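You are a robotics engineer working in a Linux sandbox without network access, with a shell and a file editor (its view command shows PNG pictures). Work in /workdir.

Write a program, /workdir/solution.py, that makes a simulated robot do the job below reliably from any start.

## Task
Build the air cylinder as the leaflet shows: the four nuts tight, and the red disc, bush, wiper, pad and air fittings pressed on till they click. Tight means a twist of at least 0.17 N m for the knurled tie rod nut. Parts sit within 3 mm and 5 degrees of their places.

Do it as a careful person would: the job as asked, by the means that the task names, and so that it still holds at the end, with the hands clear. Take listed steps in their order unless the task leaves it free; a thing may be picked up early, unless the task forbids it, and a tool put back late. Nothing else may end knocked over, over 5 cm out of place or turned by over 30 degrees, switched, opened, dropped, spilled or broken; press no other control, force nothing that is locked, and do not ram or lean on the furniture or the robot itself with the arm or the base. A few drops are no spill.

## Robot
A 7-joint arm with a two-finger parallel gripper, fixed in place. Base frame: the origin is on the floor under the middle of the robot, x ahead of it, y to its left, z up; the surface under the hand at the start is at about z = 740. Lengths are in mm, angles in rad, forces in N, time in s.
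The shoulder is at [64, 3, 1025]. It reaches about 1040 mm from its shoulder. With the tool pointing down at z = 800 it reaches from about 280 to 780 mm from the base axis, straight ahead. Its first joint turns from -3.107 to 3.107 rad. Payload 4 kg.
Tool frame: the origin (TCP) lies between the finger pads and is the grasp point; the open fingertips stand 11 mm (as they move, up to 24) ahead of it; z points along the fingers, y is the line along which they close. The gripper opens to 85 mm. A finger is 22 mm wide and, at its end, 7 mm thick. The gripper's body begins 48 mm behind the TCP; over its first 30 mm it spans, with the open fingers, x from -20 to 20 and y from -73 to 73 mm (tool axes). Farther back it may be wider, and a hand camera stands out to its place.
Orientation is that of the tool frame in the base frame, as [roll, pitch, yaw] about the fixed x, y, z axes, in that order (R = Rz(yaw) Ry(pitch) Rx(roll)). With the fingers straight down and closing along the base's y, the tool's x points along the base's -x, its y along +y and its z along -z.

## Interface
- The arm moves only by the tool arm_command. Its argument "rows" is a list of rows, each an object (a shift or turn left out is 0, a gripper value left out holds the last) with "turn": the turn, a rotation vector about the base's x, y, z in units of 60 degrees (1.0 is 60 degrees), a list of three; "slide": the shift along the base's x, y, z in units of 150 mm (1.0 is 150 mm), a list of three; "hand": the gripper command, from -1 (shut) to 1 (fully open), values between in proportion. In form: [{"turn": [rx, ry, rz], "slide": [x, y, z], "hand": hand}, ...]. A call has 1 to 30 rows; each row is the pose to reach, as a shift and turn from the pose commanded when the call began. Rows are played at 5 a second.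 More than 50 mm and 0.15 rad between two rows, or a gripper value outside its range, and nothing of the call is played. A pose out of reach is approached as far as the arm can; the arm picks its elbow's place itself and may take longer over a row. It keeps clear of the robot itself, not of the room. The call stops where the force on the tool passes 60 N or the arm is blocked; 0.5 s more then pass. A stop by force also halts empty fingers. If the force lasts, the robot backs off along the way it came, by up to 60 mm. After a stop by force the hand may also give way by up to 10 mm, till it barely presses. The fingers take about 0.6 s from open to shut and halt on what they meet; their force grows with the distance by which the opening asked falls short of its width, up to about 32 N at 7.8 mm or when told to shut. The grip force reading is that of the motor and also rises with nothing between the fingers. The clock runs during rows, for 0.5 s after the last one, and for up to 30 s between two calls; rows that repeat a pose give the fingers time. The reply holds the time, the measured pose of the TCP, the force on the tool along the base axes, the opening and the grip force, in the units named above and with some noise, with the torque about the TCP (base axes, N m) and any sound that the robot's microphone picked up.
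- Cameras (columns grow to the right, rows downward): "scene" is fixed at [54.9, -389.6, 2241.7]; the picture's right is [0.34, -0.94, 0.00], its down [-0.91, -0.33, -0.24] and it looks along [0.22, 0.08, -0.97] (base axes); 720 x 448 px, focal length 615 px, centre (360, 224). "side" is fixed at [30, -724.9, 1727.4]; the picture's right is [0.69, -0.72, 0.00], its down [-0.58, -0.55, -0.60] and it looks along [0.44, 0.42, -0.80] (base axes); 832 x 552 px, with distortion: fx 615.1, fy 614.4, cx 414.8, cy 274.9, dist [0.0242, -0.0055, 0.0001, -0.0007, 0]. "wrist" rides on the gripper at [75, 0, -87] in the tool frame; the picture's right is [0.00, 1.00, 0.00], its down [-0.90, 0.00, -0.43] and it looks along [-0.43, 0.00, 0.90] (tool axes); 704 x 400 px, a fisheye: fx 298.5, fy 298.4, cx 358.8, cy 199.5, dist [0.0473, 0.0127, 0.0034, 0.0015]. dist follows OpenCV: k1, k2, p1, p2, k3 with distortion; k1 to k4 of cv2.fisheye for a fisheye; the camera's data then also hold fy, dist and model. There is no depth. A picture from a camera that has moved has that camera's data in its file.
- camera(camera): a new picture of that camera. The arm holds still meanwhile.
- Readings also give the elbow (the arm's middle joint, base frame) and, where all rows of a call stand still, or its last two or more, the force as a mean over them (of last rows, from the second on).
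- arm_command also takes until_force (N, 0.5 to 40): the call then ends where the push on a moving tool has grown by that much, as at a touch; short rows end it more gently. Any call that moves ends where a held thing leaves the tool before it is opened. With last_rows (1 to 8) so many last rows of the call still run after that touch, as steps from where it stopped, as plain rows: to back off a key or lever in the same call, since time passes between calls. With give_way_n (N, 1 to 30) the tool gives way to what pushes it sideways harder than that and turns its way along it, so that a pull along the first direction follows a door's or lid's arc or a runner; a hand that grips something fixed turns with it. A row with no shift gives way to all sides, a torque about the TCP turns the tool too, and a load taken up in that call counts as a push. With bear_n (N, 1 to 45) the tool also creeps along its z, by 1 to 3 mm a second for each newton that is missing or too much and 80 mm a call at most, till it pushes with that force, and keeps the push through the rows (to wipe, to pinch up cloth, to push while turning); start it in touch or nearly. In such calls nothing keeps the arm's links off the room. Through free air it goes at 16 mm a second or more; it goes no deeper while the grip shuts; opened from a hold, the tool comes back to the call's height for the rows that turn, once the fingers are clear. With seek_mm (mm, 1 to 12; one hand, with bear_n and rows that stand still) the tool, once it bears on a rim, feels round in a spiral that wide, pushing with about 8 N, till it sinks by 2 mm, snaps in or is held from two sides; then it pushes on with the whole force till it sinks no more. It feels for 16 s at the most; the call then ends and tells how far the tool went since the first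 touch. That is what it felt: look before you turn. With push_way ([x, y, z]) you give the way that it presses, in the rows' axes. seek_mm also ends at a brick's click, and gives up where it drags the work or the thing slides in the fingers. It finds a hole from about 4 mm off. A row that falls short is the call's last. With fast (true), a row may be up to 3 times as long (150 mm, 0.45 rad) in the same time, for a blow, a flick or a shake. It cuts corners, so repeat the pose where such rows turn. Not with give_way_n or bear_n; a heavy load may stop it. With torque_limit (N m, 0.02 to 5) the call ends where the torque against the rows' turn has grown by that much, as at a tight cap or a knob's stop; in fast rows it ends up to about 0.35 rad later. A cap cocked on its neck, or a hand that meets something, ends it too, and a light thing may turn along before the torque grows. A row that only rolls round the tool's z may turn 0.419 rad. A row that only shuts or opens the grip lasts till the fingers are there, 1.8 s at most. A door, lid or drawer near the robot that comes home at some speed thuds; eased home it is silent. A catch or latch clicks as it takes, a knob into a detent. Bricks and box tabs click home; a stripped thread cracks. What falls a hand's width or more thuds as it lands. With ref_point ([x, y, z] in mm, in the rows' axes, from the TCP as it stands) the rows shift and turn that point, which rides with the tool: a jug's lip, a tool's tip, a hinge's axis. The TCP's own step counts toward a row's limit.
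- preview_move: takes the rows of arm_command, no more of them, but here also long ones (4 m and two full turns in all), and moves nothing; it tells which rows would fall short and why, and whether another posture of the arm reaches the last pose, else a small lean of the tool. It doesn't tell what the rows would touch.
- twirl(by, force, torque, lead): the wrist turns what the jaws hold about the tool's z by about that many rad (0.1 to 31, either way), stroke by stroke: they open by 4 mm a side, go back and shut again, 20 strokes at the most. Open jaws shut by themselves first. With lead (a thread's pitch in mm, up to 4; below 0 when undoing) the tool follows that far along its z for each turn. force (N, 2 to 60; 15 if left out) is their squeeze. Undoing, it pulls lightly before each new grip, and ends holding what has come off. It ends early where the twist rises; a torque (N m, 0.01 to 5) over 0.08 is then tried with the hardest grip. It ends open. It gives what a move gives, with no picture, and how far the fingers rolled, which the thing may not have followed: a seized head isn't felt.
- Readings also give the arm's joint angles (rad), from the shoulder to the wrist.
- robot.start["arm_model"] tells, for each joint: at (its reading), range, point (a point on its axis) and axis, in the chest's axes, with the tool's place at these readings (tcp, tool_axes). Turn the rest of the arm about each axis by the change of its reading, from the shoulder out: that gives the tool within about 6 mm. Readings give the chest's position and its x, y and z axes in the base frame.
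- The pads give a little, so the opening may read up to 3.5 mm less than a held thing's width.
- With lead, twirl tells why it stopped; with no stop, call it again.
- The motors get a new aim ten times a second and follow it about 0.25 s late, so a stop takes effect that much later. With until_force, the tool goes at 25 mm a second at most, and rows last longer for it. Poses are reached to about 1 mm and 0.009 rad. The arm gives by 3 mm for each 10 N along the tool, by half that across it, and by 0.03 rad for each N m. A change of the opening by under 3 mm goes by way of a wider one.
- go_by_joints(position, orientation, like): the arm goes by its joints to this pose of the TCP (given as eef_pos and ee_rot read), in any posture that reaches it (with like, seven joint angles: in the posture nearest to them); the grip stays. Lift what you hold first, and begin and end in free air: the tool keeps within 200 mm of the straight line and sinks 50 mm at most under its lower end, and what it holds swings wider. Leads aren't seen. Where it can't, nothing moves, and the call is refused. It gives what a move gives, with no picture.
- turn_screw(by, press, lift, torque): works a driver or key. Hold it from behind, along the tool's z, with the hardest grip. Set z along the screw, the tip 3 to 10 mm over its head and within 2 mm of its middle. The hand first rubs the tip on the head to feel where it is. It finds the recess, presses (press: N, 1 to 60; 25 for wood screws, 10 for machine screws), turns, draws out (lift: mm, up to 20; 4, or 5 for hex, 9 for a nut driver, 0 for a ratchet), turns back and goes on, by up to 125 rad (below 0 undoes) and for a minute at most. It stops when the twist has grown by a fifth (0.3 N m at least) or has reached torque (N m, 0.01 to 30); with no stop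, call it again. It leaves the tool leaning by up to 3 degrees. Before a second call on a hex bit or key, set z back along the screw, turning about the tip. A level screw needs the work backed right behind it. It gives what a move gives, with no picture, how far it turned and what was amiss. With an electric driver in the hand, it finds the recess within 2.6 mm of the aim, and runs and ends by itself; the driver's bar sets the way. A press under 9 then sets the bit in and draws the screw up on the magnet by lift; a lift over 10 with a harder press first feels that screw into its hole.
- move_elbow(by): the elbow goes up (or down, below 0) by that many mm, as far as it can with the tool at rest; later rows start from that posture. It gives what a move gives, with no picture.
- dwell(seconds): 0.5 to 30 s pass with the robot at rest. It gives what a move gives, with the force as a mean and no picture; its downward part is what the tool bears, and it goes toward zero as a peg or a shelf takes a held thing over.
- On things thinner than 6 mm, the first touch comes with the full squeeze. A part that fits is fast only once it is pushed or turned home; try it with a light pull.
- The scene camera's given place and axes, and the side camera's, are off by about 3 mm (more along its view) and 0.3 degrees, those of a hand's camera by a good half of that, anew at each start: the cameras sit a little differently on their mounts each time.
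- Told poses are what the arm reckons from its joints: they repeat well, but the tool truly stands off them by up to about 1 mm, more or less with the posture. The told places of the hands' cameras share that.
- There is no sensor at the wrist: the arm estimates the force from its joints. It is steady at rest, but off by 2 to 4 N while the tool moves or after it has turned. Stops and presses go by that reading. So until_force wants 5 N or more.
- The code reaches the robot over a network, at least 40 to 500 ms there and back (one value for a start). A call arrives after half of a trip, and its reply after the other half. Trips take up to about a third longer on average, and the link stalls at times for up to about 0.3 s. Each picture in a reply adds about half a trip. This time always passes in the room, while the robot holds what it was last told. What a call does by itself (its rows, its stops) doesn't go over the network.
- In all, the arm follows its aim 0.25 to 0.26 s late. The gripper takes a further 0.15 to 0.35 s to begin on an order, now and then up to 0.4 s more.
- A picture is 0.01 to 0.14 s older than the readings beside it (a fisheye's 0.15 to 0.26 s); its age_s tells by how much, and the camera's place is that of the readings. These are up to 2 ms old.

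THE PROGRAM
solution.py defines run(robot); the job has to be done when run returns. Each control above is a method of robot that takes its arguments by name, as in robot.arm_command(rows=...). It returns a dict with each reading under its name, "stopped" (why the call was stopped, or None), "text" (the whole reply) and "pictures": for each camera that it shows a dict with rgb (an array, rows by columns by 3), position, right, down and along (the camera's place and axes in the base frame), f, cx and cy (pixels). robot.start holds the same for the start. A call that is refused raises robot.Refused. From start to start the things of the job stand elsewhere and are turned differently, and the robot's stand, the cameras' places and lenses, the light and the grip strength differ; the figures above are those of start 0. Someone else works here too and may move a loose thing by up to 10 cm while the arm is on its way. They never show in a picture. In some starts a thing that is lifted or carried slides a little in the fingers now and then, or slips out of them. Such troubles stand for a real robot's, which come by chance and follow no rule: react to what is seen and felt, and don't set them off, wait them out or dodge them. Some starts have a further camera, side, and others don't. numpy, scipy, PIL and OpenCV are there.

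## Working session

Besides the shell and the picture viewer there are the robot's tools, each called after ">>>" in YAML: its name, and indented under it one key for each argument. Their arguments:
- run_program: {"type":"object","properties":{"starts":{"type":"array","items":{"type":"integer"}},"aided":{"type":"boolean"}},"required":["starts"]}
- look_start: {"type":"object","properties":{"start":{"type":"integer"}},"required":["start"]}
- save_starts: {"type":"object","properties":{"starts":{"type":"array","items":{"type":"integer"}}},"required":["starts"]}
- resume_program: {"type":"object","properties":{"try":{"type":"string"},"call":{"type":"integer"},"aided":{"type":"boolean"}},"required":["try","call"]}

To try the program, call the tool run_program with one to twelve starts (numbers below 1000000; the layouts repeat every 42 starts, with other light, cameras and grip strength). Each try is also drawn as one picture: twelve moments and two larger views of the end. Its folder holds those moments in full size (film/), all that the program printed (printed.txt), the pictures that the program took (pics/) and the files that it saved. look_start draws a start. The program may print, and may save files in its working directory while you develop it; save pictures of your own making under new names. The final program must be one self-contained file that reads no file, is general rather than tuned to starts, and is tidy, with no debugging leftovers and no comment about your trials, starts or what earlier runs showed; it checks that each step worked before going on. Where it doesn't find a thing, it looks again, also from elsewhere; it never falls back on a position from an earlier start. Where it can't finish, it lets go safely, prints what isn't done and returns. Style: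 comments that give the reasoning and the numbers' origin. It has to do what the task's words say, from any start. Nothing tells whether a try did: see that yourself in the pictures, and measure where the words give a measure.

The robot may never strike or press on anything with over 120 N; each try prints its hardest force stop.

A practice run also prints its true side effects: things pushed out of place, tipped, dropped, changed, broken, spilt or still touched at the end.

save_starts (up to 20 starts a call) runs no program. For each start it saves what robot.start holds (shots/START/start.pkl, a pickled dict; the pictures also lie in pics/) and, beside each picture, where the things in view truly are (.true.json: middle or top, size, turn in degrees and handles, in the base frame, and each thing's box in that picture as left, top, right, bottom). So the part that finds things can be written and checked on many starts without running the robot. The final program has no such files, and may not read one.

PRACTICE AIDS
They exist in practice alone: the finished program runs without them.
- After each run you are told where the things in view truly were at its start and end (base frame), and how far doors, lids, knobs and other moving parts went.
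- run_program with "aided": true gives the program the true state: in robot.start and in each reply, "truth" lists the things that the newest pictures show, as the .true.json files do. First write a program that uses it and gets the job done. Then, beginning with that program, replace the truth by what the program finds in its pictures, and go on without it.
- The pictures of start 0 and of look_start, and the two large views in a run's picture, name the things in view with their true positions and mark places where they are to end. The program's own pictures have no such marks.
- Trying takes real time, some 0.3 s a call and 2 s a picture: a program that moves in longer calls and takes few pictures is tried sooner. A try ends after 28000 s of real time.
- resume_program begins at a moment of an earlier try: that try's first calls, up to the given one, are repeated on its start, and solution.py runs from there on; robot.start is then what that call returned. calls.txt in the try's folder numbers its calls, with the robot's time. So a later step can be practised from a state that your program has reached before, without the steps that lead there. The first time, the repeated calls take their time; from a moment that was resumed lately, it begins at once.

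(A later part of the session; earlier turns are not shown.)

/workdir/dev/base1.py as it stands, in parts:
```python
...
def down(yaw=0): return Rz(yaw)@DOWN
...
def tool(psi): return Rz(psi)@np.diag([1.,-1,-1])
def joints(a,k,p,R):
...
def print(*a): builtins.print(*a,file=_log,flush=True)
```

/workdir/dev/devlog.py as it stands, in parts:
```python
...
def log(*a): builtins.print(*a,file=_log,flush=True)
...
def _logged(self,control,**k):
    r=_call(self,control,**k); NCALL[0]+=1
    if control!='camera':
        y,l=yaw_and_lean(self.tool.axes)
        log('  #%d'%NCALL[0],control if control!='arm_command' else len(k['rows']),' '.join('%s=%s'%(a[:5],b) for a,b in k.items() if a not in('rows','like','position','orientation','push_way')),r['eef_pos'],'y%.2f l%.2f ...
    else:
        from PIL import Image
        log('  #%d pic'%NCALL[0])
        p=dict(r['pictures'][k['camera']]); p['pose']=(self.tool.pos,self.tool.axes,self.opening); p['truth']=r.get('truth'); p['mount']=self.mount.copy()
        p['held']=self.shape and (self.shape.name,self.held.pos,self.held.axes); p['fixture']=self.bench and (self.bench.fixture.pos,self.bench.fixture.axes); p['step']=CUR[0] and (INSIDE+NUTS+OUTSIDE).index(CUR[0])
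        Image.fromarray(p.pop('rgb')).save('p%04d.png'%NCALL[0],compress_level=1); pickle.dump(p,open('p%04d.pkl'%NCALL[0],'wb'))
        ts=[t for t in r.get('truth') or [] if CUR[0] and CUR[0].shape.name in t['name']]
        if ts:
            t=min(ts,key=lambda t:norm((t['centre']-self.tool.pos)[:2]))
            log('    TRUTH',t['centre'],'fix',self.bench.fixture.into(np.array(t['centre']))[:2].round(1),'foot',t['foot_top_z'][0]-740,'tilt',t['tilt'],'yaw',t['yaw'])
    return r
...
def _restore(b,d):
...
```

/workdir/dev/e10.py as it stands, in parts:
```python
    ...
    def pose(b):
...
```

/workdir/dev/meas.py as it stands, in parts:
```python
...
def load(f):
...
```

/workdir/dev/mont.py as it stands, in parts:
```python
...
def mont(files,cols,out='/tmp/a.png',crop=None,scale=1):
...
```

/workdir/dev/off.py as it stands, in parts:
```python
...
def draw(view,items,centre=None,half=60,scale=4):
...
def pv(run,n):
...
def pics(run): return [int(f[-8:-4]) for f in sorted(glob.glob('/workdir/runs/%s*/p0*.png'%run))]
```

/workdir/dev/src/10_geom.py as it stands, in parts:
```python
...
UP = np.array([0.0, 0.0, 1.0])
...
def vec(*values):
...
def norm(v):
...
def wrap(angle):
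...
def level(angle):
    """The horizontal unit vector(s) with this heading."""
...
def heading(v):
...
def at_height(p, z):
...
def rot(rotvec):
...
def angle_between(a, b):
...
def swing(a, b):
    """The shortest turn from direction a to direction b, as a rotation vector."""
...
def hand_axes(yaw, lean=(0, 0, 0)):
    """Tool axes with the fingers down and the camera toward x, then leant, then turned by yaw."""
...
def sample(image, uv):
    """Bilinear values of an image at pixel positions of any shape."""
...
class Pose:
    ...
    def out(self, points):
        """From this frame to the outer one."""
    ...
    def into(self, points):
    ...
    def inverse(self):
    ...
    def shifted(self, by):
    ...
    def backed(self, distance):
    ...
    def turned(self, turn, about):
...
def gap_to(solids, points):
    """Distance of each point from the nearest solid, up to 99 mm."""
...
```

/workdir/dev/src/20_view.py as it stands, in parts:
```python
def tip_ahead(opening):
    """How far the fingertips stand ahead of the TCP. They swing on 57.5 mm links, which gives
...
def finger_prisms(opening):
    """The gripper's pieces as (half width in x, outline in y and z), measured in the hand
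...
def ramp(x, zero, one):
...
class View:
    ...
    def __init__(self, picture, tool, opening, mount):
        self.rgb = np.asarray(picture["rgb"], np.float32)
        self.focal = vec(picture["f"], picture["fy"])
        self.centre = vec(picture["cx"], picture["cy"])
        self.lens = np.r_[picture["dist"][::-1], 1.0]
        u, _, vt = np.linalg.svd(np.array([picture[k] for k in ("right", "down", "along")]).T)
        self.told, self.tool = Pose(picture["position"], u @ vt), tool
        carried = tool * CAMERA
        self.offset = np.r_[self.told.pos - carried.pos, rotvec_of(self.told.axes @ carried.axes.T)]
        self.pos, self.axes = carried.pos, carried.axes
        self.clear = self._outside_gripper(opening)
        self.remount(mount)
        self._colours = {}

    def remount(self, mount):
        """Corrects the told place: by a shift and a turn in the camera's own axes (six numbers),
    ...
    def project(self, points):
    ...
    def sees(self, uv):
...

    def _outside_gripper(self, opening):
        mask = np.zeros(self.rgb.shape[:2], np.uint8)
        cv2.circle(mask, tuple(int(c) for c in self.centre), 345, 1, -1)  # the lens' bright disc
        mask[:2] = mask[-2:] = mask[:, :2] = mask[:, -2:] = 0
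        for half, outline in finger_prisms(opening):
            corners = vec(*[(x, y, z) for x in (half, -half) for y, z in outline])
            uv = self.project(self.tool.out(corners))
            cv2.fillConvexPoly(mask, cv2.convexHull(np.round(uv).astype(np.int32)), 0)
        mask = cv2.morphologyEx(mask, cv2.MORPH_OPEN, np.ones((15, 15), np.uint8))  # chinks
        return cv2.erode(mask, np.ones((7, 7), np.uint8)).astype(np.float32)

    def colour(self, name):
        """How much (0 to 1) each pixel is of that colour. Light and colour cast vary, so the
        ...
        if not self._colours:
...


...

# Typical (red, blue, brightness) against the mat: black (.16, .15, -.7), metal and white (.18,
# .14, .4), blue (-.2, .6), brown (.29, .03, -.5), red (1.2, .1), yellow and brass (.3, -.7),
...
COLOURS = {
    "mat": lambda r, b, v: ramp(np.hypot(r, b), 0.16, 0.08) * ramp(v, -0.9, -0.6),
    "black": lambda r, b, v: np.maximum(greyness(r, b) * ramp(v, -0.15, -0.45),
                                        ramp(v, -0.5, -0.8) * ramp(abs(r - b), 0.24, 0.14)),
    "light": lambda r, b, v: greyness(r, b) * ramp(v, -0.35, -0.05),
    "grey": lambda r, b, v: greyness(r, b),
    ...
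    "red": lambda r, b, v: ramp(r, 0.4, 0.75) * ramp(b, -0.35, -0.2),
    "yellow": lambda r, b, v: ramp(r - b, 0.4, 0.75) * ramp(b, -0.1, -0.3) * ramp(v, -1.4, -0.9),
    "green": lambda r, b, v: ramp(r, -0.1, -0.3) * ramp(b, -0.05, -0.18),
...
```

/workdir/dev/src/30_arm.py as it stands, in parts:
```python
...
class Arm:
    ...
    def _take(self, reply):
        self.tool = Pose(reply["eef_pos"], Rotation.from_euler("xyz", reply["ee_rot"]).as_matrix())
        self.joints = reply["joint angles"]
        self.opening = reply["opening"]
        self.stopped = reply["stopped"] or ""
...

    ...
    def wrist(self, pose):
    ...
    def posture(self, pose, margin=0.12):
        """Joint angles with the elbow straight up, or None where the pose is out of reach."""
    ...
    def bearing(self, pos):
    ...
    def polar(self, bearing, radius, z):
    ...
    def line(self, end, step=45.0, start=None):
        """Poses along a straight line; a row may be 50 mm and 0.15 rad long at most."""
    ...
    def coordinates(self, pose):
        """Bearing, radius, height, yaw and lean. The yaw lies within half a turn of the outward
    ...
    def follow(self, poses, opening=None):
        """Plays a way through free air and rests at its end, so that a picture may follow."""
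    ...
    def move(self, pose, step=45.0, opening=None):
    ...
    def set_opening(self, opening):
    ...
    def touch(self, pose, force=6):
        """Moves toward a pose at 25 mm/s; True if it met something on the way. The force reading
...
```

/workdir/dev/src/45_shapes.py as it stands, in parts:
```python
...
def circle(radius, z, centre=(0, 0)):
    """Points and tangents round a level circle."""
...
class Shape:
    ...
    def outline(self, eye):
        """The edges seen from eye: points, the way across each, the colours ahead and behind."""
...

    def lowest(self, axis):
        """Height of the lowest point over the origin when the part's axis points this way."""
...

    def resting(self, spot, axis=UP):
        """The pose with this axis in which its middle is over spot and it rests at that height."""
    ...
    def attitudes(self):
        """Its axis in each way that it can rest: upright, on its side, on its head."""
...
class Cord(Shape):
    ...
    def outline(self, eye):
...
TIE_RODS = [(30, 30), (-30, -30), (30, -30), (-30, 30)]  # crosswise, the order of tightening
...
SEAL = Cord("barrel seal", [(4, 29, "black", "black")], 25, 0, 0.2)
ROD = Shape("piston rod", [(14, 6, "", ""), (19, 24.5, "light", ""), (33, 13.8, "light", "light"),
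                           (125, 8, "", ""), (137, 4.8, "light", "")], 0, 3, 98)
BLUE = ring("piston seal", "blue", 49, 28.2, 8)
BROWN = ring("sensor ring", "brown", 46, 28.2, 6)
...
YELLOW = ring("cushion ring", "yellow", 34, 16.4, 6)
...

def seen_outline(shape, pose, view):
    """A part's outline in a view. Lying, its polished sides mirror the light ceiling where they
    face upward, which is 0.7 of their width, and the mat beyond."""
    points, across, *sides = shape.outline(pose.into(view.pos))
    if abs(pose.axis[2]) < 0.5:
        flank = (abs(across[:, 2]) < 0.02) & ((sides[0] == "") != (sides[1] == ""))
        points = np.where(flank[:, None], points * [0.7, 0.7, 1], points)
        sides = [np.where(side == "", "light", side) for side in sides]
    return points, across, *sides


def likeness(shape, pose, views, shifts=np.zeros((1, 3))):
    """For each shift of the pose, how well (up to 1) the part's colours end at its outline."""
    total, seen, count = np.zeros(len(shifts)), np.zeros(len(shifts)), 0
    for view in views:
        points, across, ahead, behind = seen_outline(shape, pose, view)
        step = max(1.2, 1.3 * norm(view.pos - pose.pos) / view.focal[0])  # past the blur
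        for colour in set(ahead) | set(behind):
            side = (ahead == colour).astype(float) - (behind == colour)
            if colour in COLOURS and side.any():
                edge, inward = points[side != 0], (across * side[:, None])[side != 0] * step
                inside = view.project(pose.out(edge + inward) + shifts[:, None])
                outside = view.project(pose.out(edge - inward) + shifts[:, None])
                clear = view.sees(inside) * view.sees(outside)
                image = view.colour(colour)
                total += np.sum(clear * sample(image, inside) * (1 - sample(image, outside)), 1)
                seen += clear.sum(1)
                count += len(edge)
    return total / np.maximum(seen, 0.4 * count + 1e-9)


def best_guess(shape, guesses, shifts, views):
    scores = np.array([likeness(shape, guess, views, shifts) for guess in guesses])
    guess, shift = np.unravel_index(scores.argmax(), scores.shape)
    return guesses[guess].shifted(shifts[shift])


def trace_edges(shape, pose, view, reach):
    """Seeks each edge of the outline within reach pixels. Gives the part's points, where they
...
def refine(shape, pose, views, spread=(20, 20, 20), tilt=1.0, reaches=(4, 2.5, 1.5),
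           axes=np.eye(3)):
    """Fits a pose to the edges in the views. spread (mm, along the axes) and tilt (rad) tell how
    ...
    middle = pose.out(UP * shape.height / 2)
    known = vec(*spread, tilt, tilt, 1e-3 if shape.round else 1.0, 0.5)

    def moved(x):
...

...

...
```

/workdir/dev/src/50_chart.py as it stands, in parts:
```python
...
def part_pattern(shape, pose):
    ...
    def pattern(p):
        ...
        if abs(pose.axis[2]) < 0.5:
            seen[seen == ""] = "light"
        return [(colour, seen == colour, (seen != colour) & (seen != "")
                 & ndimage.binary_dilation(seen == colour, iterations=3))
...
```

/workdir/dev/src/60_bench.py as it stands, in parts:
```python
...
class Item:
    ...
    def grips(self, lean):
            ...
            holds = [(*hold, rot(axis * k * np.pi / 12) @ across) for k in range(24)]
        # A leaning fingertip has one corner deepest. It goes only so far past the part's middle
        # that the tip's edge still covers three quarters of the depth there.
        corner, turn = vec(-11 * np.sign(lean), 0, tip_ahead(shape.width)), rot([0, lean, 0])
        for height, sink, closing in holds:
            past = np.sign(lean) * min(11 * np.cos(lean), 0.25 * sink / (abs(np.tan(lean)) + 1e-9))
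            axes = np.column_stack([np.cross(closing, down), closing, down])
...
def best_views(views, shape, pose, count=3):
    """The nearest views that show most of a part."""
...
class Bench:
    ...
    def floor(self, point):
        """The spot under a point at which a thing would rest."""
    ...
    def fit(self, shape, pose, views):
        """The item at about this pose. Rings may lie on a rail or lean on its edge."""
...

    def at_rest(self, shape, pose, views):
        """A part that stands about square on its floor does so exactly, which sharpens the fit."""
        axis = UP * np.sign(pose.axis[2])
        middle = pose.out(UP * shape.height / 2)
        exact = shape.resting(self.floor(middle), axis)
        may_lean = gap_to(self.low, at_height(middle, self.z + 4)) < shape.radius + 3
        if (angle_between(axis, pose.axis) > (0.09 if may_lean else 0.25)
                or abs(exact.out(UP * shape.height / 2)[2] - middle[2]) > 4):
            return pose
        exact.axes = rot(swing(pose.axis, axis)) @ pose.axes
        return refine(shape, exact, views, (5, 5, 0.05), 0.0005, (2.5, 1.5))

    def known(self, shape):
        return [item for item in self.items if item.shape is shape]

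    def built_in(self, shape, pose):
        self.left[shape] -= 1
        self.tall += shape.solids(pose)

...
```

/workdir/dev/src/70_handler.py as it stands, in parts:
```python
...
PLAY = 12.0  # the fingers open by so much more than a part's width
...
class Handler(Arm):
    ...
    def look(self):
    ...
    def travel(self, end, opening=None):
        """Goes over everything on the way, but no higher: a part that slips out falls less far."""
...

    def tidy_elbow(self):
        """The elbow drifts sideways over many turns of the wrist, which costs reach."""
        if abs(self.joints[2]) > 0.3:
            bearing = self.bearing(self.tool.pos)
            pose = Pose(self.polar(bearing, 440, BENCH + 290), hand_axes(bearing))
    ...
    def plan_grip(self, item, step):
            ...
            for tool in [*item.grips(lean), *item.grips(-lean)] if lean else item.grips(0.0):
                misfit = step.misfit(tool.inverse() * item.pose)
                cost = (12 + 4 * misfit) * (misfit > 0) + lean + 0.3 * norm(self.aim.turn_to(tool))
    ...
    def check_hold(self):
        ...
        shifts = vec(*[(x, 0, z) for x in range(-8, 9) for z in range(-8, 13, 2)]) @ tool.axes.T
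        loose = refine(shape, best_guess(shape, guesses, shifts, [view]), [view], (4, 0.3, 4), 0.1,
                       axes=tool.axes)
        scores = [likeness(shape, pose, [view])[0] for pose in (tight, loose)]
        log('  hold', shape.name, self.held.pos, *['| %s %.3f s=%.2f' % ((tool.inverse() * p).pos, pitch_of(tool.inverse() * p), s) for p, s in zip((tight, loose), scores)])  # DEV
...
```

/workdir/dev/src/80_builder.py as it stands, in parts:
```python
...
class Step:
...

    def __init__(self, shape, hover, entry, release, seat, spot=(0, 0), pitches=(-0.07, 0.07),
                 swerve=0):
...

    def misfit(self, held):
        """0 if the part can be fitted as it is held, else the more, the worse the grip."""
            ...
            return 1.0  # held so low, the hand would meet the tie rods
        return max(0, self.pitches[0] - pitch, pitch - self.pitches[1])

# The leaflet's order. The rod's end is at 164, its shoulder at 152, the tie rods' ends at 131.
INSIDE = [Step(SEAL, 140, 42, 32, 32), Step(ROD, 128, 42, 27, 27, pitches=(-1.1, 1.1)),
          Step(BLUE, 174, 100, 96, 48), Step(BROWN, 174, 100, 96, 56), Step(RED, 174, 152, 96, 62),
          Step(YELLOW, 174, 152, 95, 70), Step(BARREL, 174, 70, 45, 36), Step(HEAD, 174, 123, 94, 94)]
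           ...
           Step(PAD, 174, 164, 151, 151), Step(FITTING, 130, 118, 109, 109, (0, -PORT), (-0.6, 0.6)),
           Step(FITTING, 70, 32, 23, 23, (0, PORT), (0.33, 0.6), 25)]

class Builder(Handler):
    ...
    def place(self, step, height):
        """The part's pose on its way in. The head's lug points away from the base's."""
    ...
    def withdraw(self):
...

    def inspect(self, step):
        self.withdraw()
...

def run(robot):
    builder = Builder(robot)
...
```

View /tmp/a.png

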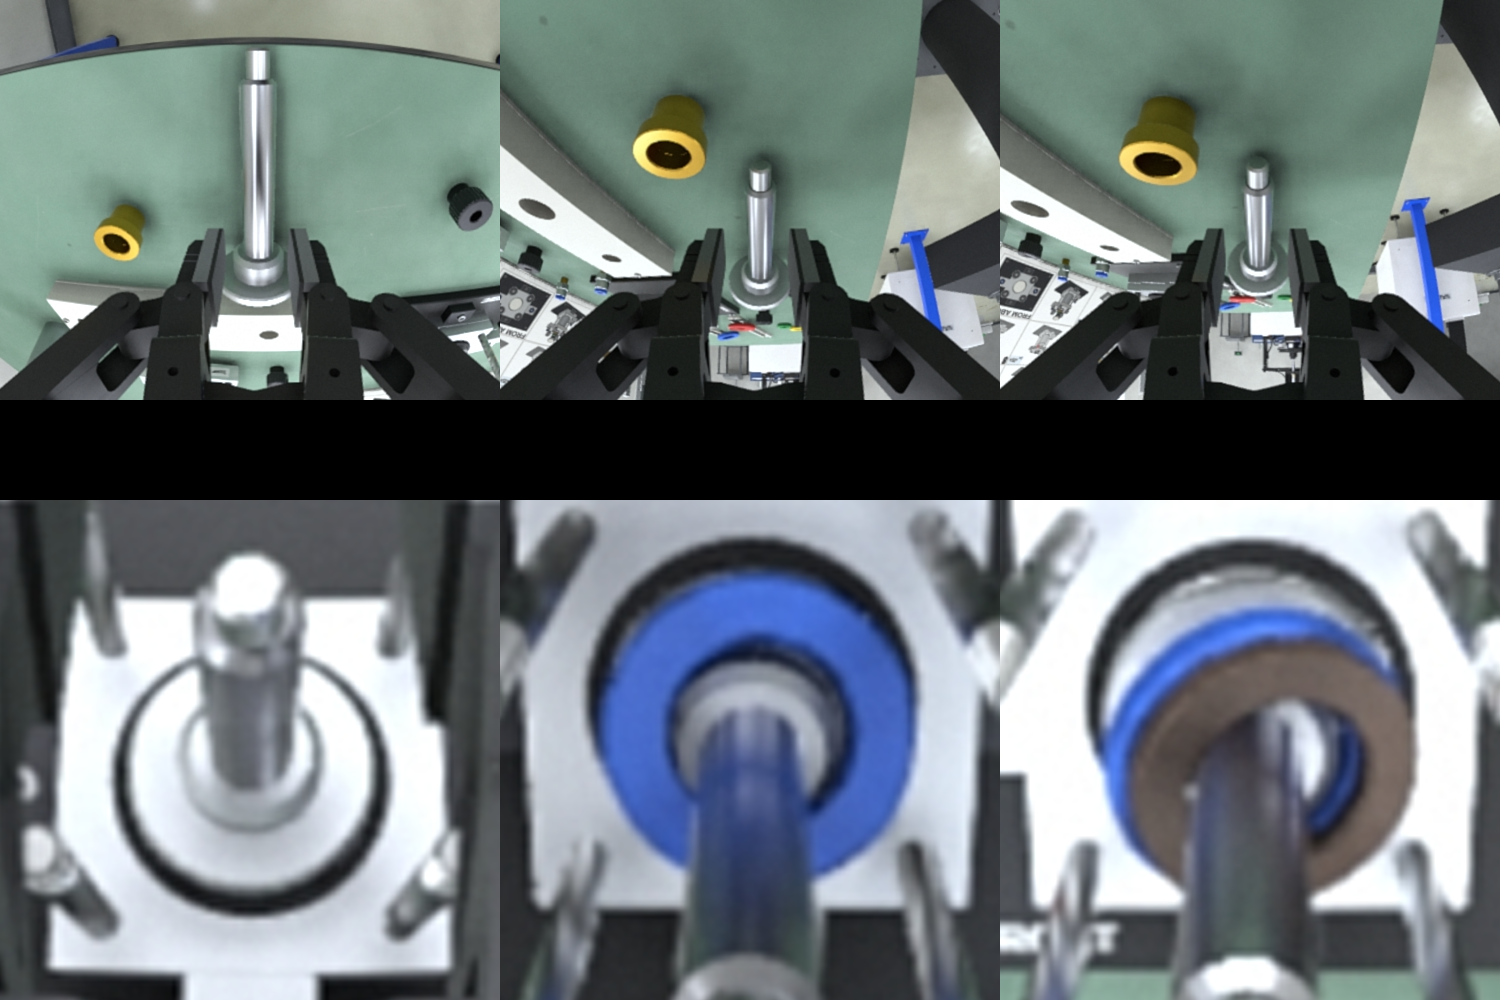

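```bash
cd /workdir/dev
python - <<'E'
p='src/45_shapes.py'; s=open(p).read()
a=s.index('def seen_outline'); b=s.index('def best_guess')
s=s[:a]+'''def seen_outline(shape, pose, view):
    """A part's outline in a view, and how far inside each edge its colour begins. Lying, its
    polished sides mirror the light ceiling where they face upward, and the mat beyond."""
    points, across, *sides = shape.outline(pose.into(view.pos))
    inset = np.zeros(len(points))
    if abs(pose.axis[2]) < 0.5:
        flank = (abs(across[:, 2]) < 0.02) & ((sides[0] == "") != (sides[1] == ""))
        inset = 0.3 * norm(points[:, :2]) * flank
        sides = [np.where(side == "", "light", side) for side in sides]
    return points, across, inset, *sides


def likeness(shape, pose, views, shifts=np.zeros((1, 3)), cluttered=False):
    """For each shift of the pose, how well (up to 1) the part's colours end at its outline.
    Before a cluttered ground, which may have the same colour, a step in brightness will do."""
    total, seen, count = np.zeros(len(shifts)), np.zeros(len(shifts)), 0
    for view in views:
        points, across, inset, ahead, behind = seen_outline(shape, pose, view)
        step = max(0.8, 1.4 * norm(view.pos - pose.pos) / view.focal[0])  # past the blur
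        for colour in (set(ahead) | set(behind)) & set(COLOURS):
            side = (ahead == colour).astype(float) - (behind == colour)
            own = side != 0
            if own.any():
                inside, outside = (
                    view.project(pose.out((points + across * (side * by)[:, None])[own])
                                 + shifts[:, None]) for by in (step + inset, -step))
                clear = view.sees(inside) * view.sees(outside)
                ends = 1 - sample(view.colour(colour), outside)
                if cluttered:
                    contrast = norm(sample(view.rgb, inside) - sample(view.rgb, outside))
                    ends = np.maximum(ends, 0.8 * ramp(contrast, 20, 70))
                total += np.sum(clear * sample(view.colour(colour), inside) * ends, 1)
                seen += clear.sum(1)
                count += own.sum()
    return total / np.maximum(seen, 0.4 * count + 1e-9)


'''+s[b:]
s=s.replace('''def best_guess(shape, guesses, shifts, views):
    scores = np.array([likeness(shape, guess, views, shifts) for guess in guesses])''','''def best_guess(shape, guesses, shifts, views, cluttered=False):
    scores = np.array([likeness(shape, guess, views, shifts, cluttered) for guess in guesses])''')
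s=s.replace("points, across, ahead, behind = seen_outline(shape, pose, view)\n    swap","points, across, _, ahead, behind = seen_outline(shape, pose, view)\n    swap")
s=s.replace("known = vec(*spread, tilt, tilt,","known = vec(*spread, *np.broadcast_to(tilt, 2),")
s=s.replace('[(14, 6, "", ""), (19, 24.5, "light", ""), (33, 13.8, "light", "light"),\n                           (125, 8,','[(15, 6, "", ""), (21, 24.5, "light", ""), (33, 13.8, "light", "light"),\n                           (124, 8,')
open(p,'w').write(s)

p='src/60_bench.py'; s=open(p).read()
a=s.index('    def at_rest'); b=s.index('    def known')
s=s[:a]+'''    def at_rest(self, shape, pose, views):
        """A part that rests about as it would on a level floor does so exactly, unless there is
        something to lean on. That sharpens the fit."""
        middle = pose.out(UP * shape.height / 2)
        axis = max((rot(UP * heading(pose.axis)) @ axis for axis in shape.attitudes()),
                   key=lambda axis: axis @ pose.axis)
        exact = shape.resting(self.floor(middle), axis)
        may_lean = gap_to(self.low, exact.out(shape.cloud) * [1, 1, 0] + UP * self.z).min() < 3
        if may_lean and (angle_between(axis, pose.axis) > (0.09 if shape.flat else 0.2)
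                         or abs(exact.out(UP * shape.height / 2)[2] - middle[2]) > 4):
            return pose
        if abs(axis[2]) < 0.5:
            exact.axes = rot(UP * heading(axis)) @ rot([0, np.arccos(axis[2]), 0])
            return refine(shape, exact, views, (5, 5, 0.05), (0.1, 0.0005))
        exact.axes = rot(swing(pose.axis, axis)) @ pose.axes
        return refine(shape, exact, views, (5, 5, 0.05), 0.0005)

'''+s[b:]
s=s.replace('''        # A leaning fingertip has one corner deepest. It goes only so far past the part's middle
        # that the tip's edge still covers three quarters of the depth there.
''','''        # A leaning fingertip has one corner deepest. It goes so far past the part's middle that
        # the pad is centred on the part at 0.3 of the way up from there.
''').replace('''past = np.sign(lean) * min(11 * np.cos(lean), 0.25 * sink / (abs(np.tan(lean)) + 1e-9))''','''past = lean and np.clip(0.3 * sink / np.tan(2 * lean), -10, 10)''')
open(p,'w').write(s)
E
cat > /tmp/y.py <<'E'
exec(open('/workdir/dev/off.py').read())
exec(open('/workdir/dev/devlog.py').read().split('def _state')[0].split('_log=')[0]+'def _state'+open('/workdir/dev/devlog.py').read().split('def _state')[1].split('_insist=')[0])
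class R: pass
r=R(); r.start=pickle.load(open('/workdir/shots/4/start.pkl','rb')); B=Builder(r); _restore(B,pickle.load(open('/workdir/runs/021_start4/state01.pkl','rb'))); b=B.bench
print(B.limits.T, np.degrees(np.arccos(ROD.attitudes()[1][2])))
ims=[]
for ns,h in (((63,65),-2.36),((77,79,81),-1.05),((91,93),-1.05)):
    V=[pv('021',n) for n in ns]; t=[t for t in V[0].truth if t['name']=='piston rod'][0]
    p=ROD.resting(at_height(np.array(t['centre'])+[2,-2,0],b.z),rot(UP*h)@ROD.attitudes()[1])
    for k in range(len(V)):
        it=b.fit(ROD,p,V[:k+1]); p=it.pose; print(it.middle-t['centre'],heading(p.axis),it.score)
    ims.append(draw(V[-1],[(ROD,p)],half=130,scale=2))
V=[pv('021',n) for n in pics('021')[:13]]
for v in V: v.remount(B.mount)
it=b.known(YELLOW)[0]
for v in best_views(V,YELLOW,it.pose):
    v.colour('yellow'); uv=v.project(it.pose.out([12,0,6])).round().astype(int); print(v._colours['tones'][:,uv[1],uv[0]],v.rgb[uv[1],uv[0]])
mont(ims,3)
for rad in (390,430,480,530,580):
    print(rad,[''.join(' .#'[0 if B.posture(Pose(B.polar(0,rad,740+z),hand_axes(y,[0,-np.radians(p),0]))) is None else 2] for y in np.radians(np.arange(0,181,10))) for p in (62,70) for z in (65,195)])
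E
python /tmp/y.py
```

```text
[[-3.05 -2.2  -3.05  0.03 -3.05 -2.04 -3.05]
 [ 3.05  2.2   3.05  2.53  3.05  2.04  3.05]] 99.0
[-1.33  0.36  0.6 ] -2.369159071441296 0.45656912667410715
[-1.19  0.5   0.6 ] -2.3697752268228784 0.47121316916557116
[ 2.69 -2.88  0.61] -1.0154753297828927 0.4070009416149509
[ 1.2  -2.23  0.61] -1.0506828370252494 0.444229947049786
[ 1.45 -2.41  0.6 ] -1.0547602419039483 0.4690790817338198
[ 2.19 -3.45  0.61] -1.0542957219783364 0.41932489064114153
[ 1.71 -2.85  0.6 ] -1.0520614133446373 0.447371460525151
[ 0.2  -0.25  0.14] [255. 255. 181.]
[ 0.2  -0.44  0.26] [255. 255. 146.]
[ 0.2  -0.39  0.19] [255. 255. 156.]
390 ['        ########   ', '     ########      ', '     #   #####     ', '      ######       ']
430 ['    #  #######     ', '    #########      ', '    #   #####      ', '     #######       ']
480 ['   #  #######      ', '   #########       ', '   #   #####       ', '     ######        ']
530 ['     #######       ', '   ########        ', '  #   #####        ', '    #######        ']
580 ['    #######        ', '  #########        ', '     ######        ', '   #######         ']
```

View /tmp/a.png

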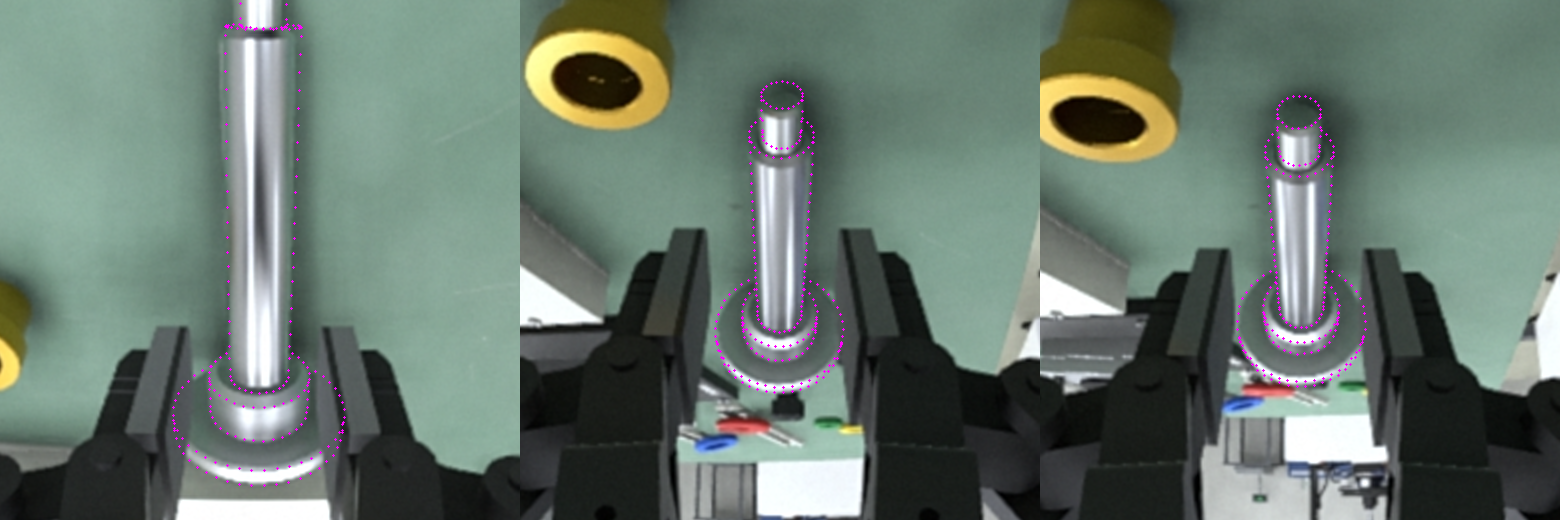

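```bash
cd /workdir/dev
python - <<'E'
p='src/45_shapes.py'; s=open(p).read()
s=s.replace('''    polished sides mirror the light ceiling where they face upward, and the mat beyond."""''','''    polished sides mirror the ceiling only where they face upward."""''')
s=s.replace('''        sides = [np.where(side == "", "light", side) for side in sides]
''','''        sides = [shape.when_lying(side) for side in sides]
''')
s=s.replace('''    def lowest(self, axis):''','''    def when_lying(self, colours):
        """A polished part on its side mirrors the ceiling in its sides, the mat in its faces."""
        polished = any(not band[4] for band in self.bands)
        return np.where(colours == "", "light", np.where(polished & (colours == "light"), "", colours))

    def lowest(self, axis):''')
s=s.replace('(33, 13.8, "light", "light"),\n                           (124, 8,','(33, 13.8, "light", ""),\n                           (122, 8,').replace("0, 3, 98)","0, 3, 97)")
open(p,'w').write(s)
p='src/50_chart.py'; s=open(p).read()
s=s.replace('''            seen[seen == ""] = "light"
''','''            seen = shape.when_lying(seen)
''')
open(p,'w').write(s)

p='src/20_view.py'; s=open(p).read()
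s=s.replace('''ramp(r - b, 0.4, 0.75) * ramp(b, -0.1, -0.3) * ramp(v, -1.4, -0.9),''','''yellowness(r - b) * ramp(b, -0.05, -0.2) * ramp(v, -1.4, -0.9),''')
s=s.replace('''# Typical (red''','''def yellowness(warmth):
    """Yellow pales in bright light, so its edge is put at half of the strongest tint nearby."""
    return ramp(warmth / np.maximum(cv2.dilate(warmth, np.ones((7, 7))), 0.6), 0.35, 0.65)


# Typical (red''')
s=s.replace('''    def _outside_gripper''','''    def hide(self, points):
        """Rules out the pixels behind a convex thing."""
        hull = cv2.convexHull(np.round(self.project(points)).astype(np.int32))
        cv2.fillConvexPoly(self.clear, hull, 0)

    def _outside_gripper''')
a=s.index('    def _outside_gripper'); b=s.index('    def colour')
s=s[:a]+'''    def _hide_gripper(self, opening):
        self.clear = np.zeros(self.rgb.shape[:2], np.float32)
        cv2.circle(self.clear[2:-2], tuple(int(c) for c in self.centre), 345, 1, -1)  # bright disc
        for half, outline in finger_prisms(opening):
            self.hide(self.tool.out([(x, y, z) for x in (half, -half) for y, z in outline]))
        no_chinks = cv2.morphologyEx(self.clear, cv2.MORPH_OPEN, np.ones((15, 15), np.uint8))
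        self.clear = cv2.erode(no_chinks, np.ones((7, 7), np.uint8), borderValue=0)

'''+s[b:]
s=s.replace("self.clear = self._outside_gripper(opening)","self._hide_gripper(opening)")
open(p,'w').write(s)

p='src/30_arm.py'; s=open(p).read()
s=s.replace('''        self.joints = reply["joint angles"]
''','''        self.elbow = np.array(reply["elbow"], float)
''')
open(p,'w').write(s)

p='src/70_handler.py'; s=open(p).read()
s=s.replace('''    def tidy_elbow(self):
        """The elbow drifts sideways over many turns of the wrist, which costs reach."""
        if abs(self.joints[2]) > 0.3:
''','''    def tidy_elbow(self, allowed=110):
        """The elbow drifts sideways as the arm swings round, which costs reach."""
        sideways = level(self.bearing(self.wrist(self.tool)) + np.pi / 2)
        if abs((self.elbow - self.shoulder) @ sideways) > allowed:
''')
s=s.replace("misfit = step.misfit(tool.inverse() * item.pose)","misfit = step.misfit(tool.inverse() * item.pose, 0.06)")
s=s.replace("best_guess(shape, guesses, shifts, [view]), [view]","best_guess(shape, guesses, shifts, [view], True), [view]").replace("likeness(shape, pose, [view])[0] for pose in (tight","likeness(shape, pose, [view], cluttered=True)[0] for pose in (tight")
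open(p,'w').write(s)

p='src/80_builder.py'; s=open(p).read()
s=s.replace("def misfit(self, held):","def misfit(self, held, margin=0.0):").replace("max(0, self.pitches[0] - pitch, pitch - self.pitches[1])","max(0, self.pitches[0] + margin - pitch, pitch + margin - self.pitches[1])")
s=s.replace("pitches=(-1.1, 1.1)","pitches=(-1.2, 1.2)").replace("(0.33, 0.6)","(0.28, 0.65)").replace("pitches=(-0.07, 0.07)","pitches=(-0.1, 0.1)").replace(" 152,"," 149,")
a=s.index('    def inspect'); b=s.index('def run(')
s=s[:a]+'''    def seen_on_cylinder(self, step, views):
        """The part's pose relative to its seat, or None if it isn't on the cylinder."""
        shape, seat = step.shape, self.place(step, step.seat)
        top = step.seat + shape.height
        posts = [(spot, 4.5, 131) for spot in TIE_RODS] + [((0, 0), 8.5, 164)] * (step.seat > 32)
        for view in views:
            for spot, radius, end in posts:
                if end > top:
                    view.hide(self.bench.fixture.out(np.r_[circle(radius, top, spot)[0],
                                                           circle(radius, end, spot)[0]]))
        guess = best_guess(shape, [seat], np.outer(np.arange(step.hover - step.seat), UP), views, True)
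        if shape in (BLUE, BROWN):
            tilted = [seat.turned(level(a + np.pi / 2) * tilt, seat.pos).shifted(level(a) * out)
                      for a in np.arange(12) * np.pi / 6 for tilt, out in ((0.3, 1.5), (0.35, 4), (0, 5))]
            guess = best_guess(shape, [guess] + tilted, np.outer(range(0, 13, 2), UP), views, True)
            pose = refine(shape, guess, views, (3, 3, 3), 0.1)
        else:
            pose = refine(shape, guess, views, (0.5, 0.5, 5), 0.02)
        score = likeness(shape, pose, views, cluttered=True)[0]
        log('  seen', shape.name, len(views), seat.into(pose.pos), 'tilt %.1f' % np.degrees(angle_between(pose.axis, UP)), 's %.2f' % score)  # DEV
        return pose.shifted(-seat.pos) if score > 0.25 else None

    def inspect(self, step):
        """Looks whether the part is home, in doubt from two sides, and coaxes it if it isn't."""
        self.withdraw()
        for attempt in range(8):
            views = [self.look()]
            off = self.seen_on_cylinder(step, views)
            if off is None or not is_home(off):
                yaw = self.coordinates(self.aim)[3]
                yaw -= np.pi / 2 * np.sign(yaw - self.bearing(self.aim.pos))
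                self.travel(Pose(self.place(step, 215).pos, hand_axes(yaw)), 70)
                off = self.seen_on_cylinder(step, views + [self.look()])
            if off is None or is_home(off) or step.shape not in (BLUE, BROWN):
                return
            self.coax_ring(step, off, attempt % 2 == 1)

    def leaning_tips(self, side, radius, height, edge):
        """The pose for reaching down beside the rod from the fixture's +y or -y side: the shut
        fingers lean so that the palm passes the rod's end. It puts the tips' lowest edge (-1) or
        their innermost (1) at that radius and height."""
        axes = hand_axes(0, [-0.64 * side, 0, 0])
        point = axes @ [0, 7 * side * edge, tip_ahead(0)]
        return self.bench.fixture * Pose(vec(0, side * radius, height) - point, axes)

    def coax_ring(self, step, off, press):
        """A ring that falls onto the piston's hub may hang there askew. The rod is turned so that
        the side that juts out faces a gap between the tie rods, and that side is pushed in;
        or else the high side opposite is pressed down."""
        shape, fixture = step.shape, self.bench.fixture
        way = fixture.axes.T @ (off.out(UP * shape.height / 2) + 6 * off.axis)
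        side = np.sign(way[1])
        turn = wrap(side * np.pi / 2 - heading(way))
        if abs(turn) > 0.25:
            grip = fixture * Pose(UP * 158, hand_axes(-turn))
            self.travel(grip.backed(45), ROD.width + PLAY)
            self.touch(grip)
            self.set_opening(ROD.width - 5)
            self.move(grip.turned(UP * turn, grip.pos))
            self.set_opening(ROD.width + PLAY)
            self.move(self.aim.backed(45))
        if press:
            end = self.leaning_tips(-side, 20, step.seat + shape.height - 2, -1)
            start = end.shifted(UP * 24)
        else:
            rim = off.out(UP * shape.height / 2)[2] - shape.radius * norm(off.axis[:2])
            end = self.leaning_tips(side, shape.radius - 1.5, step.seat + max(rim, 3), 1)
            start = end.shifted(fixture.axes[:, 1] * side * 12)
        self.travel(start.backed(50), 0)
        self.move(start.backed(10), 20)
        self.touch(start)
        self.touch(end)
        self.follow(self.line(start) + self.line(start.backed(50), start=start))
        self.travel(fixture * Pose(UP * 205, hand_axes(0)), 70)


def is_home(off):
    return norm(off.pos[:2]) < 2 and off.pos[2] < 3 and angle_between(off.axis, UP) < 0.12


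'''+s[b:]
open(p,'w').write(s)
p='devlog.py'; s=open(p).read()
s=s.replace("'q3',r['joint angles'][2]","'el %d'%((self.elbow-self.shoulder)@level(self.bearing(self.wrist(self.tool))+np.pi/2))")
open(p,'w').write(s)
E
cat > x1.py <<'E'
def run(robot):
    B=Builder(robot); k=2 if robot.start['time_s']<230 else 3
    _restore(B,pickle.load(open('/workdir/runs/021_start4/state%02d.pkl'%(k+1),'rb'))); B.way_out=None; CUR[0]=INSIDE[k]
    B.inspect(INSIDE[k])
E
cat > lg <<'E'
#!/bin/bash
# lg [run] : compact log (A=1 shows plain moves too)
d=$(ls -d /workdir/runs/$1*/ | tail -1)
grep -v " pic$" $d/log.txt | ( [ -n "$A" ] && cat || grep -vE "^  #[0-9]+ [0-9]+ (fast=True)? \[.* t [0-9.]+ +$" | sed -e 's/ F \[[^]]*\]//' ) | sed -e 's/the force on the tool changed by as much as was asked[^[]*/FORCE /' -e 's/; the commanded pose is now the measured one//' -e 's/  */ /g' | cut -c1-${W:-200}
E
./mk x1.py
```

```text
(no output)
```

>>> resume_program:
  try: "runs/021_start4"
  call: 120
  aided: true

```text
start 4: the program ran to its end; ended at 233 s after 25 calls; force stops 0; side effects: none; picture: runs/022_start4/film.png
truly, at the start (base frame, mm): barrel seal middle [467.0, 566.0, 742.0], turned -44.0 degrees; piston rod middle [467.0, 140.0, 756.0], turned -7.0 degrees; piston seal middle [271.0, 648.0, 750.0], turned -43.0 degrees; sensor ring middle [321.0, 770.0, 743.0], turned -68.0 degrees; cushion ring middle [176.0, 517.0, 743.0], turned -37.0 degrees; cylinder barrel middle [773.0, 131.0, 772.0], turned -6.0 degrees; cylinder head middle [714.0, 271.0, 758.0], turned -54.0 degrees; retaining disc middle [311.0, 502.0, 752.0], turned -45.0 degrees; knurled tie rod nut middle [384.0, 236.0, 751.0], turned 50.0 degrees; knurled tie rod nut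 middle [269.0, 334.0, 751.0], turned 175.0 degrees; knurled tie rod nut middle [329.0, 394.0, 751.0], turned -170.0 degrees; knurled tie rod nut middle [634.0, 337.0, 751.0], turned 142.0 degrees; rod bush middle [544.0, 103.0, 752.0], turned 164.0 degrees; rod wiper ring middle [225.0, 495.0, 744.0], turned -46.0 degrees; pressure pad middle [392.0, 467.0, 752.0], turned -87.0 degrees; air fitting middle [556.0, 334.0, 755.0], turned 168.0 degrees
truly, at the end (base frame, mm): barrel seal middle [467.0, 396.0, 774.0], turned -44.0 degrees; piston rod middle [467.0, 396.0, 835.0], turned -9.0 degrees; piston seal middle [467.0, 396.0, 792.0], turned -36.0 degrees; sensor ring middle [321.0, 770.0, 743.0], turned -68.0 degrees; cushion ring middle [176.0, 517.0, 743.0], turned -37.0 degrees; cylinder barrel middle [773.0, 131.0, 772.0], turned -6.0 degrees; cylinder head middle [714.0, 271.0, 758.0], turned -54.0 degrees; retaining disc middle [311.0, 502.0, 752.0], turned -45.0 degrees; knurled tie rod nut middle [384.0, 236.0, 751.0], turned 50.0 degrees; knurled tie rod nut middle [269.0, 334.0, 751.0], turned 175.0 degrees; knurled tie rod nut middle [329.0, 394.0, 751.0], turned -170.0 degrees; knurled tie rod nut middle [634.0, 337.0, 751.0], turned 142.0 degrees; rod bush middle [544.0, 103.0, 752.0], turned 164.0 degrees; rod wiper ring middle [225.0, 495.0, 744.0], turned -46.0 degrees; pressure pad middle [392.0, 467.0, 752.0], turned -87.0 degrees; air fitting middle [556.0, 334.0, 755.0], turned 168.0 degrees
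```

>>> resume_program:
  try: "runs/021_start4"
  call: 169
  aided: true

```text
start 4: the program ran to its end; ended at 272 s after 3 calls; force stops 0; side effects: none; picture: runs/023_start4/film.png
truly, at the start (base frame, mm): barrel seal middle [467.0, 566.0, 742.0], turned -44.0 degrees; piston rod middle [467.0, 140.0, 756.0], turned -7.0 degrees; piston seal middle [271.0, 648.0, 750.0], turned -43.0 degrees; sensor ring middle [321.0, 770.0, 743.0], turned -68.0 degrees; cushion ring middle [176.0, 517.0, 743.0], turned -37.0 degrees; cylinder barrel middle [773.0, 131.0, 772.0], turned -6.0 degrees; cylinder head middle [714.0, 271.0, 758.0], turned -54.0 degrees; retaining disc middle [311.0, 502.0, 752.0], turned -45.0 degrees; knurled tie rod nut middle [384.0, 236.0, 751.0], turned 50.0 degrees; knurled tie rod nut middle [269.0, 334.0, 751.0], turned 175.0 degrees; knurled tie rod nut middle [329.0, 394.0, 751.0], turned -170.0 degrees; knurled tie rod nut middle [634.0, 337.0, 751.0], turned 142.0 degrees; rod bush middle [544.0, 103.0, 752.0], turned 164.0 degrees; rod wiper ring middle [225.0, 495.0, 744.0], turned -46.0 degrees; pressure pad middle [392.0, 467.0, 752.0], turned -87.0 degrees; air fitting middle [556.0, 334.0, 755.0], turned 168.0 degrees
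truly, at the end (base frame, mm): barrel seal middle [467.0, 396.0, 774.0], turned -44.0 degrees; piston rod middle [467.0, 396.0, 835.0], turned -34.0 degrees; piston seal middle [468.0, 393.0, 801.0], turned -61.0 degrees; sensor ring middle [86.0, 580.0, 743.0], turned -62.0 degrees; cushion ring middle [176.0, 517.0, 743.0], turned -37.0 degrees; cylinder barrel middle [773.0, 131.0, 772.0], turned -6.0 degrees; cylinder head middle [714.0, 271.0, 758.0], turned -54.0 degrees; retaining disc middle [311.0, 502.0, 752.0], turned -45.0 degrees; knurled tie rod nut middle [384.0, 236.0, 751.0], turned 50.0 degrees; knurled tie rod nut middle [269.0, 334.0, 751.0], turned 175.0 degrees; knurled tie rod nut middle [329.0, 394.0, 751.0], turned -170.0 degrees; knurled tie rod nut middle [634.0, 337.0, 751.0], turned 142.0 degrees; rod bush middle [544.0, 103.0, 752.0], turned 164.0 degrees; rod wiper ring middle [225.0, 495.0, 744.0], turned -46.0 degrees; pressure pad middle [392.0, 467.0, 752.0], turned -87.0 degrees; air fitting middle [556.0, 334.0, 755.0], turned 168.0 degrees
```

```bash
cd /workdir/dev; ./lg 022 | head -40; echo; ./lg 023 | head -40
```

```text
 TRUTH [468.0, 393.0, 801.0] fix [-1.1 -2.5] foot 46.0 tilt 23 yaw -61.0
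 seen piston seal 1 [ 2.27 -1.06 11.15] tilt 20.8 s 0.85
 TRUTH [468.0, 393.0, 801.0] fix [-1.1 -2.5] foot 46.0 tilt 23 yaw -61.0
 seen piston seal 2 [ 1.34 -0.94 8.45] tilt 25.5 s 0.87
 #5 9 until=6 [467.0, 395.2, 897.6] y0.34 l-0.00 -0.00 o 28.4 0.1 el 1 t 202.7 
 #12 2 until=6 [505.7, 356.7, 805.6] y0.79 l0.64 -0.00 o 0.0 24.9 el -56 t 212.7 
 #13 3 until=6 [497.4, 365.2, 806.2] y0.79 l0.64 -0.00 o 0.0 25.0 el -57 t 213.9 
 TRUTH [467.0, 395.0, 799.0] fix [-0.4 -0.4] foot 44.0 tilt 19 yaw -35.0
 seen piston seal 1 [ 0.43 -1.23 2.1 ] tilt 22.1 s 0.86
 TRUTH [467.0, 395.0, 799.0] fix [-0.4 -0.4] foot 44.0 tilt 19 yaw -35.0
 seen piston seal 2 [0.25 0.28 8.7 ] tilt 25.0 s 0.89
 #21 3 until=6 [446.7, 415.9, 841.0] y0.78 l-0.64 0.00 o 0.0 25.6 el 27 t 228.4 
 #22 5 until=6 [446.6, 416.6, 817.9] y0.78 l-0.64 0.00 o 0.0 25.8 el 28 t 229.9 
 TRUTH [467.0, 396.0, 792.0] fix [0.3 0.3] foot 48.0 tilt 0 yaw -36.0
 seen piston seal 1 [ 0.44 1.1 -0.32] tilt 6.3 s 0.89

 TRUTH [86.0, 580.0, 743.0] fix [-139.7 399.6] foot 0.0 tilt 0 yaw -62.0
 seen sensor ring 1 [1.03 0.49 1.42] tilt 3.9 s 0.00
 TRUTH [86.0, 580.0, 743.0] fix [-139.7 399.6] foot 0.0 tilt 0 yaw -62.0
 seen sensor ring 2 [ 0.17 -0.33 99.02] tilt 0.5 s 0.00
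```

```bash
cd /workdir/dev; sed -i 's/angle_between(off.axis, UP) < 0.12/angle_between(off.axis, UP) < 0.18/' src/80_builder.py; ./mk
```

```text
(no output)
```

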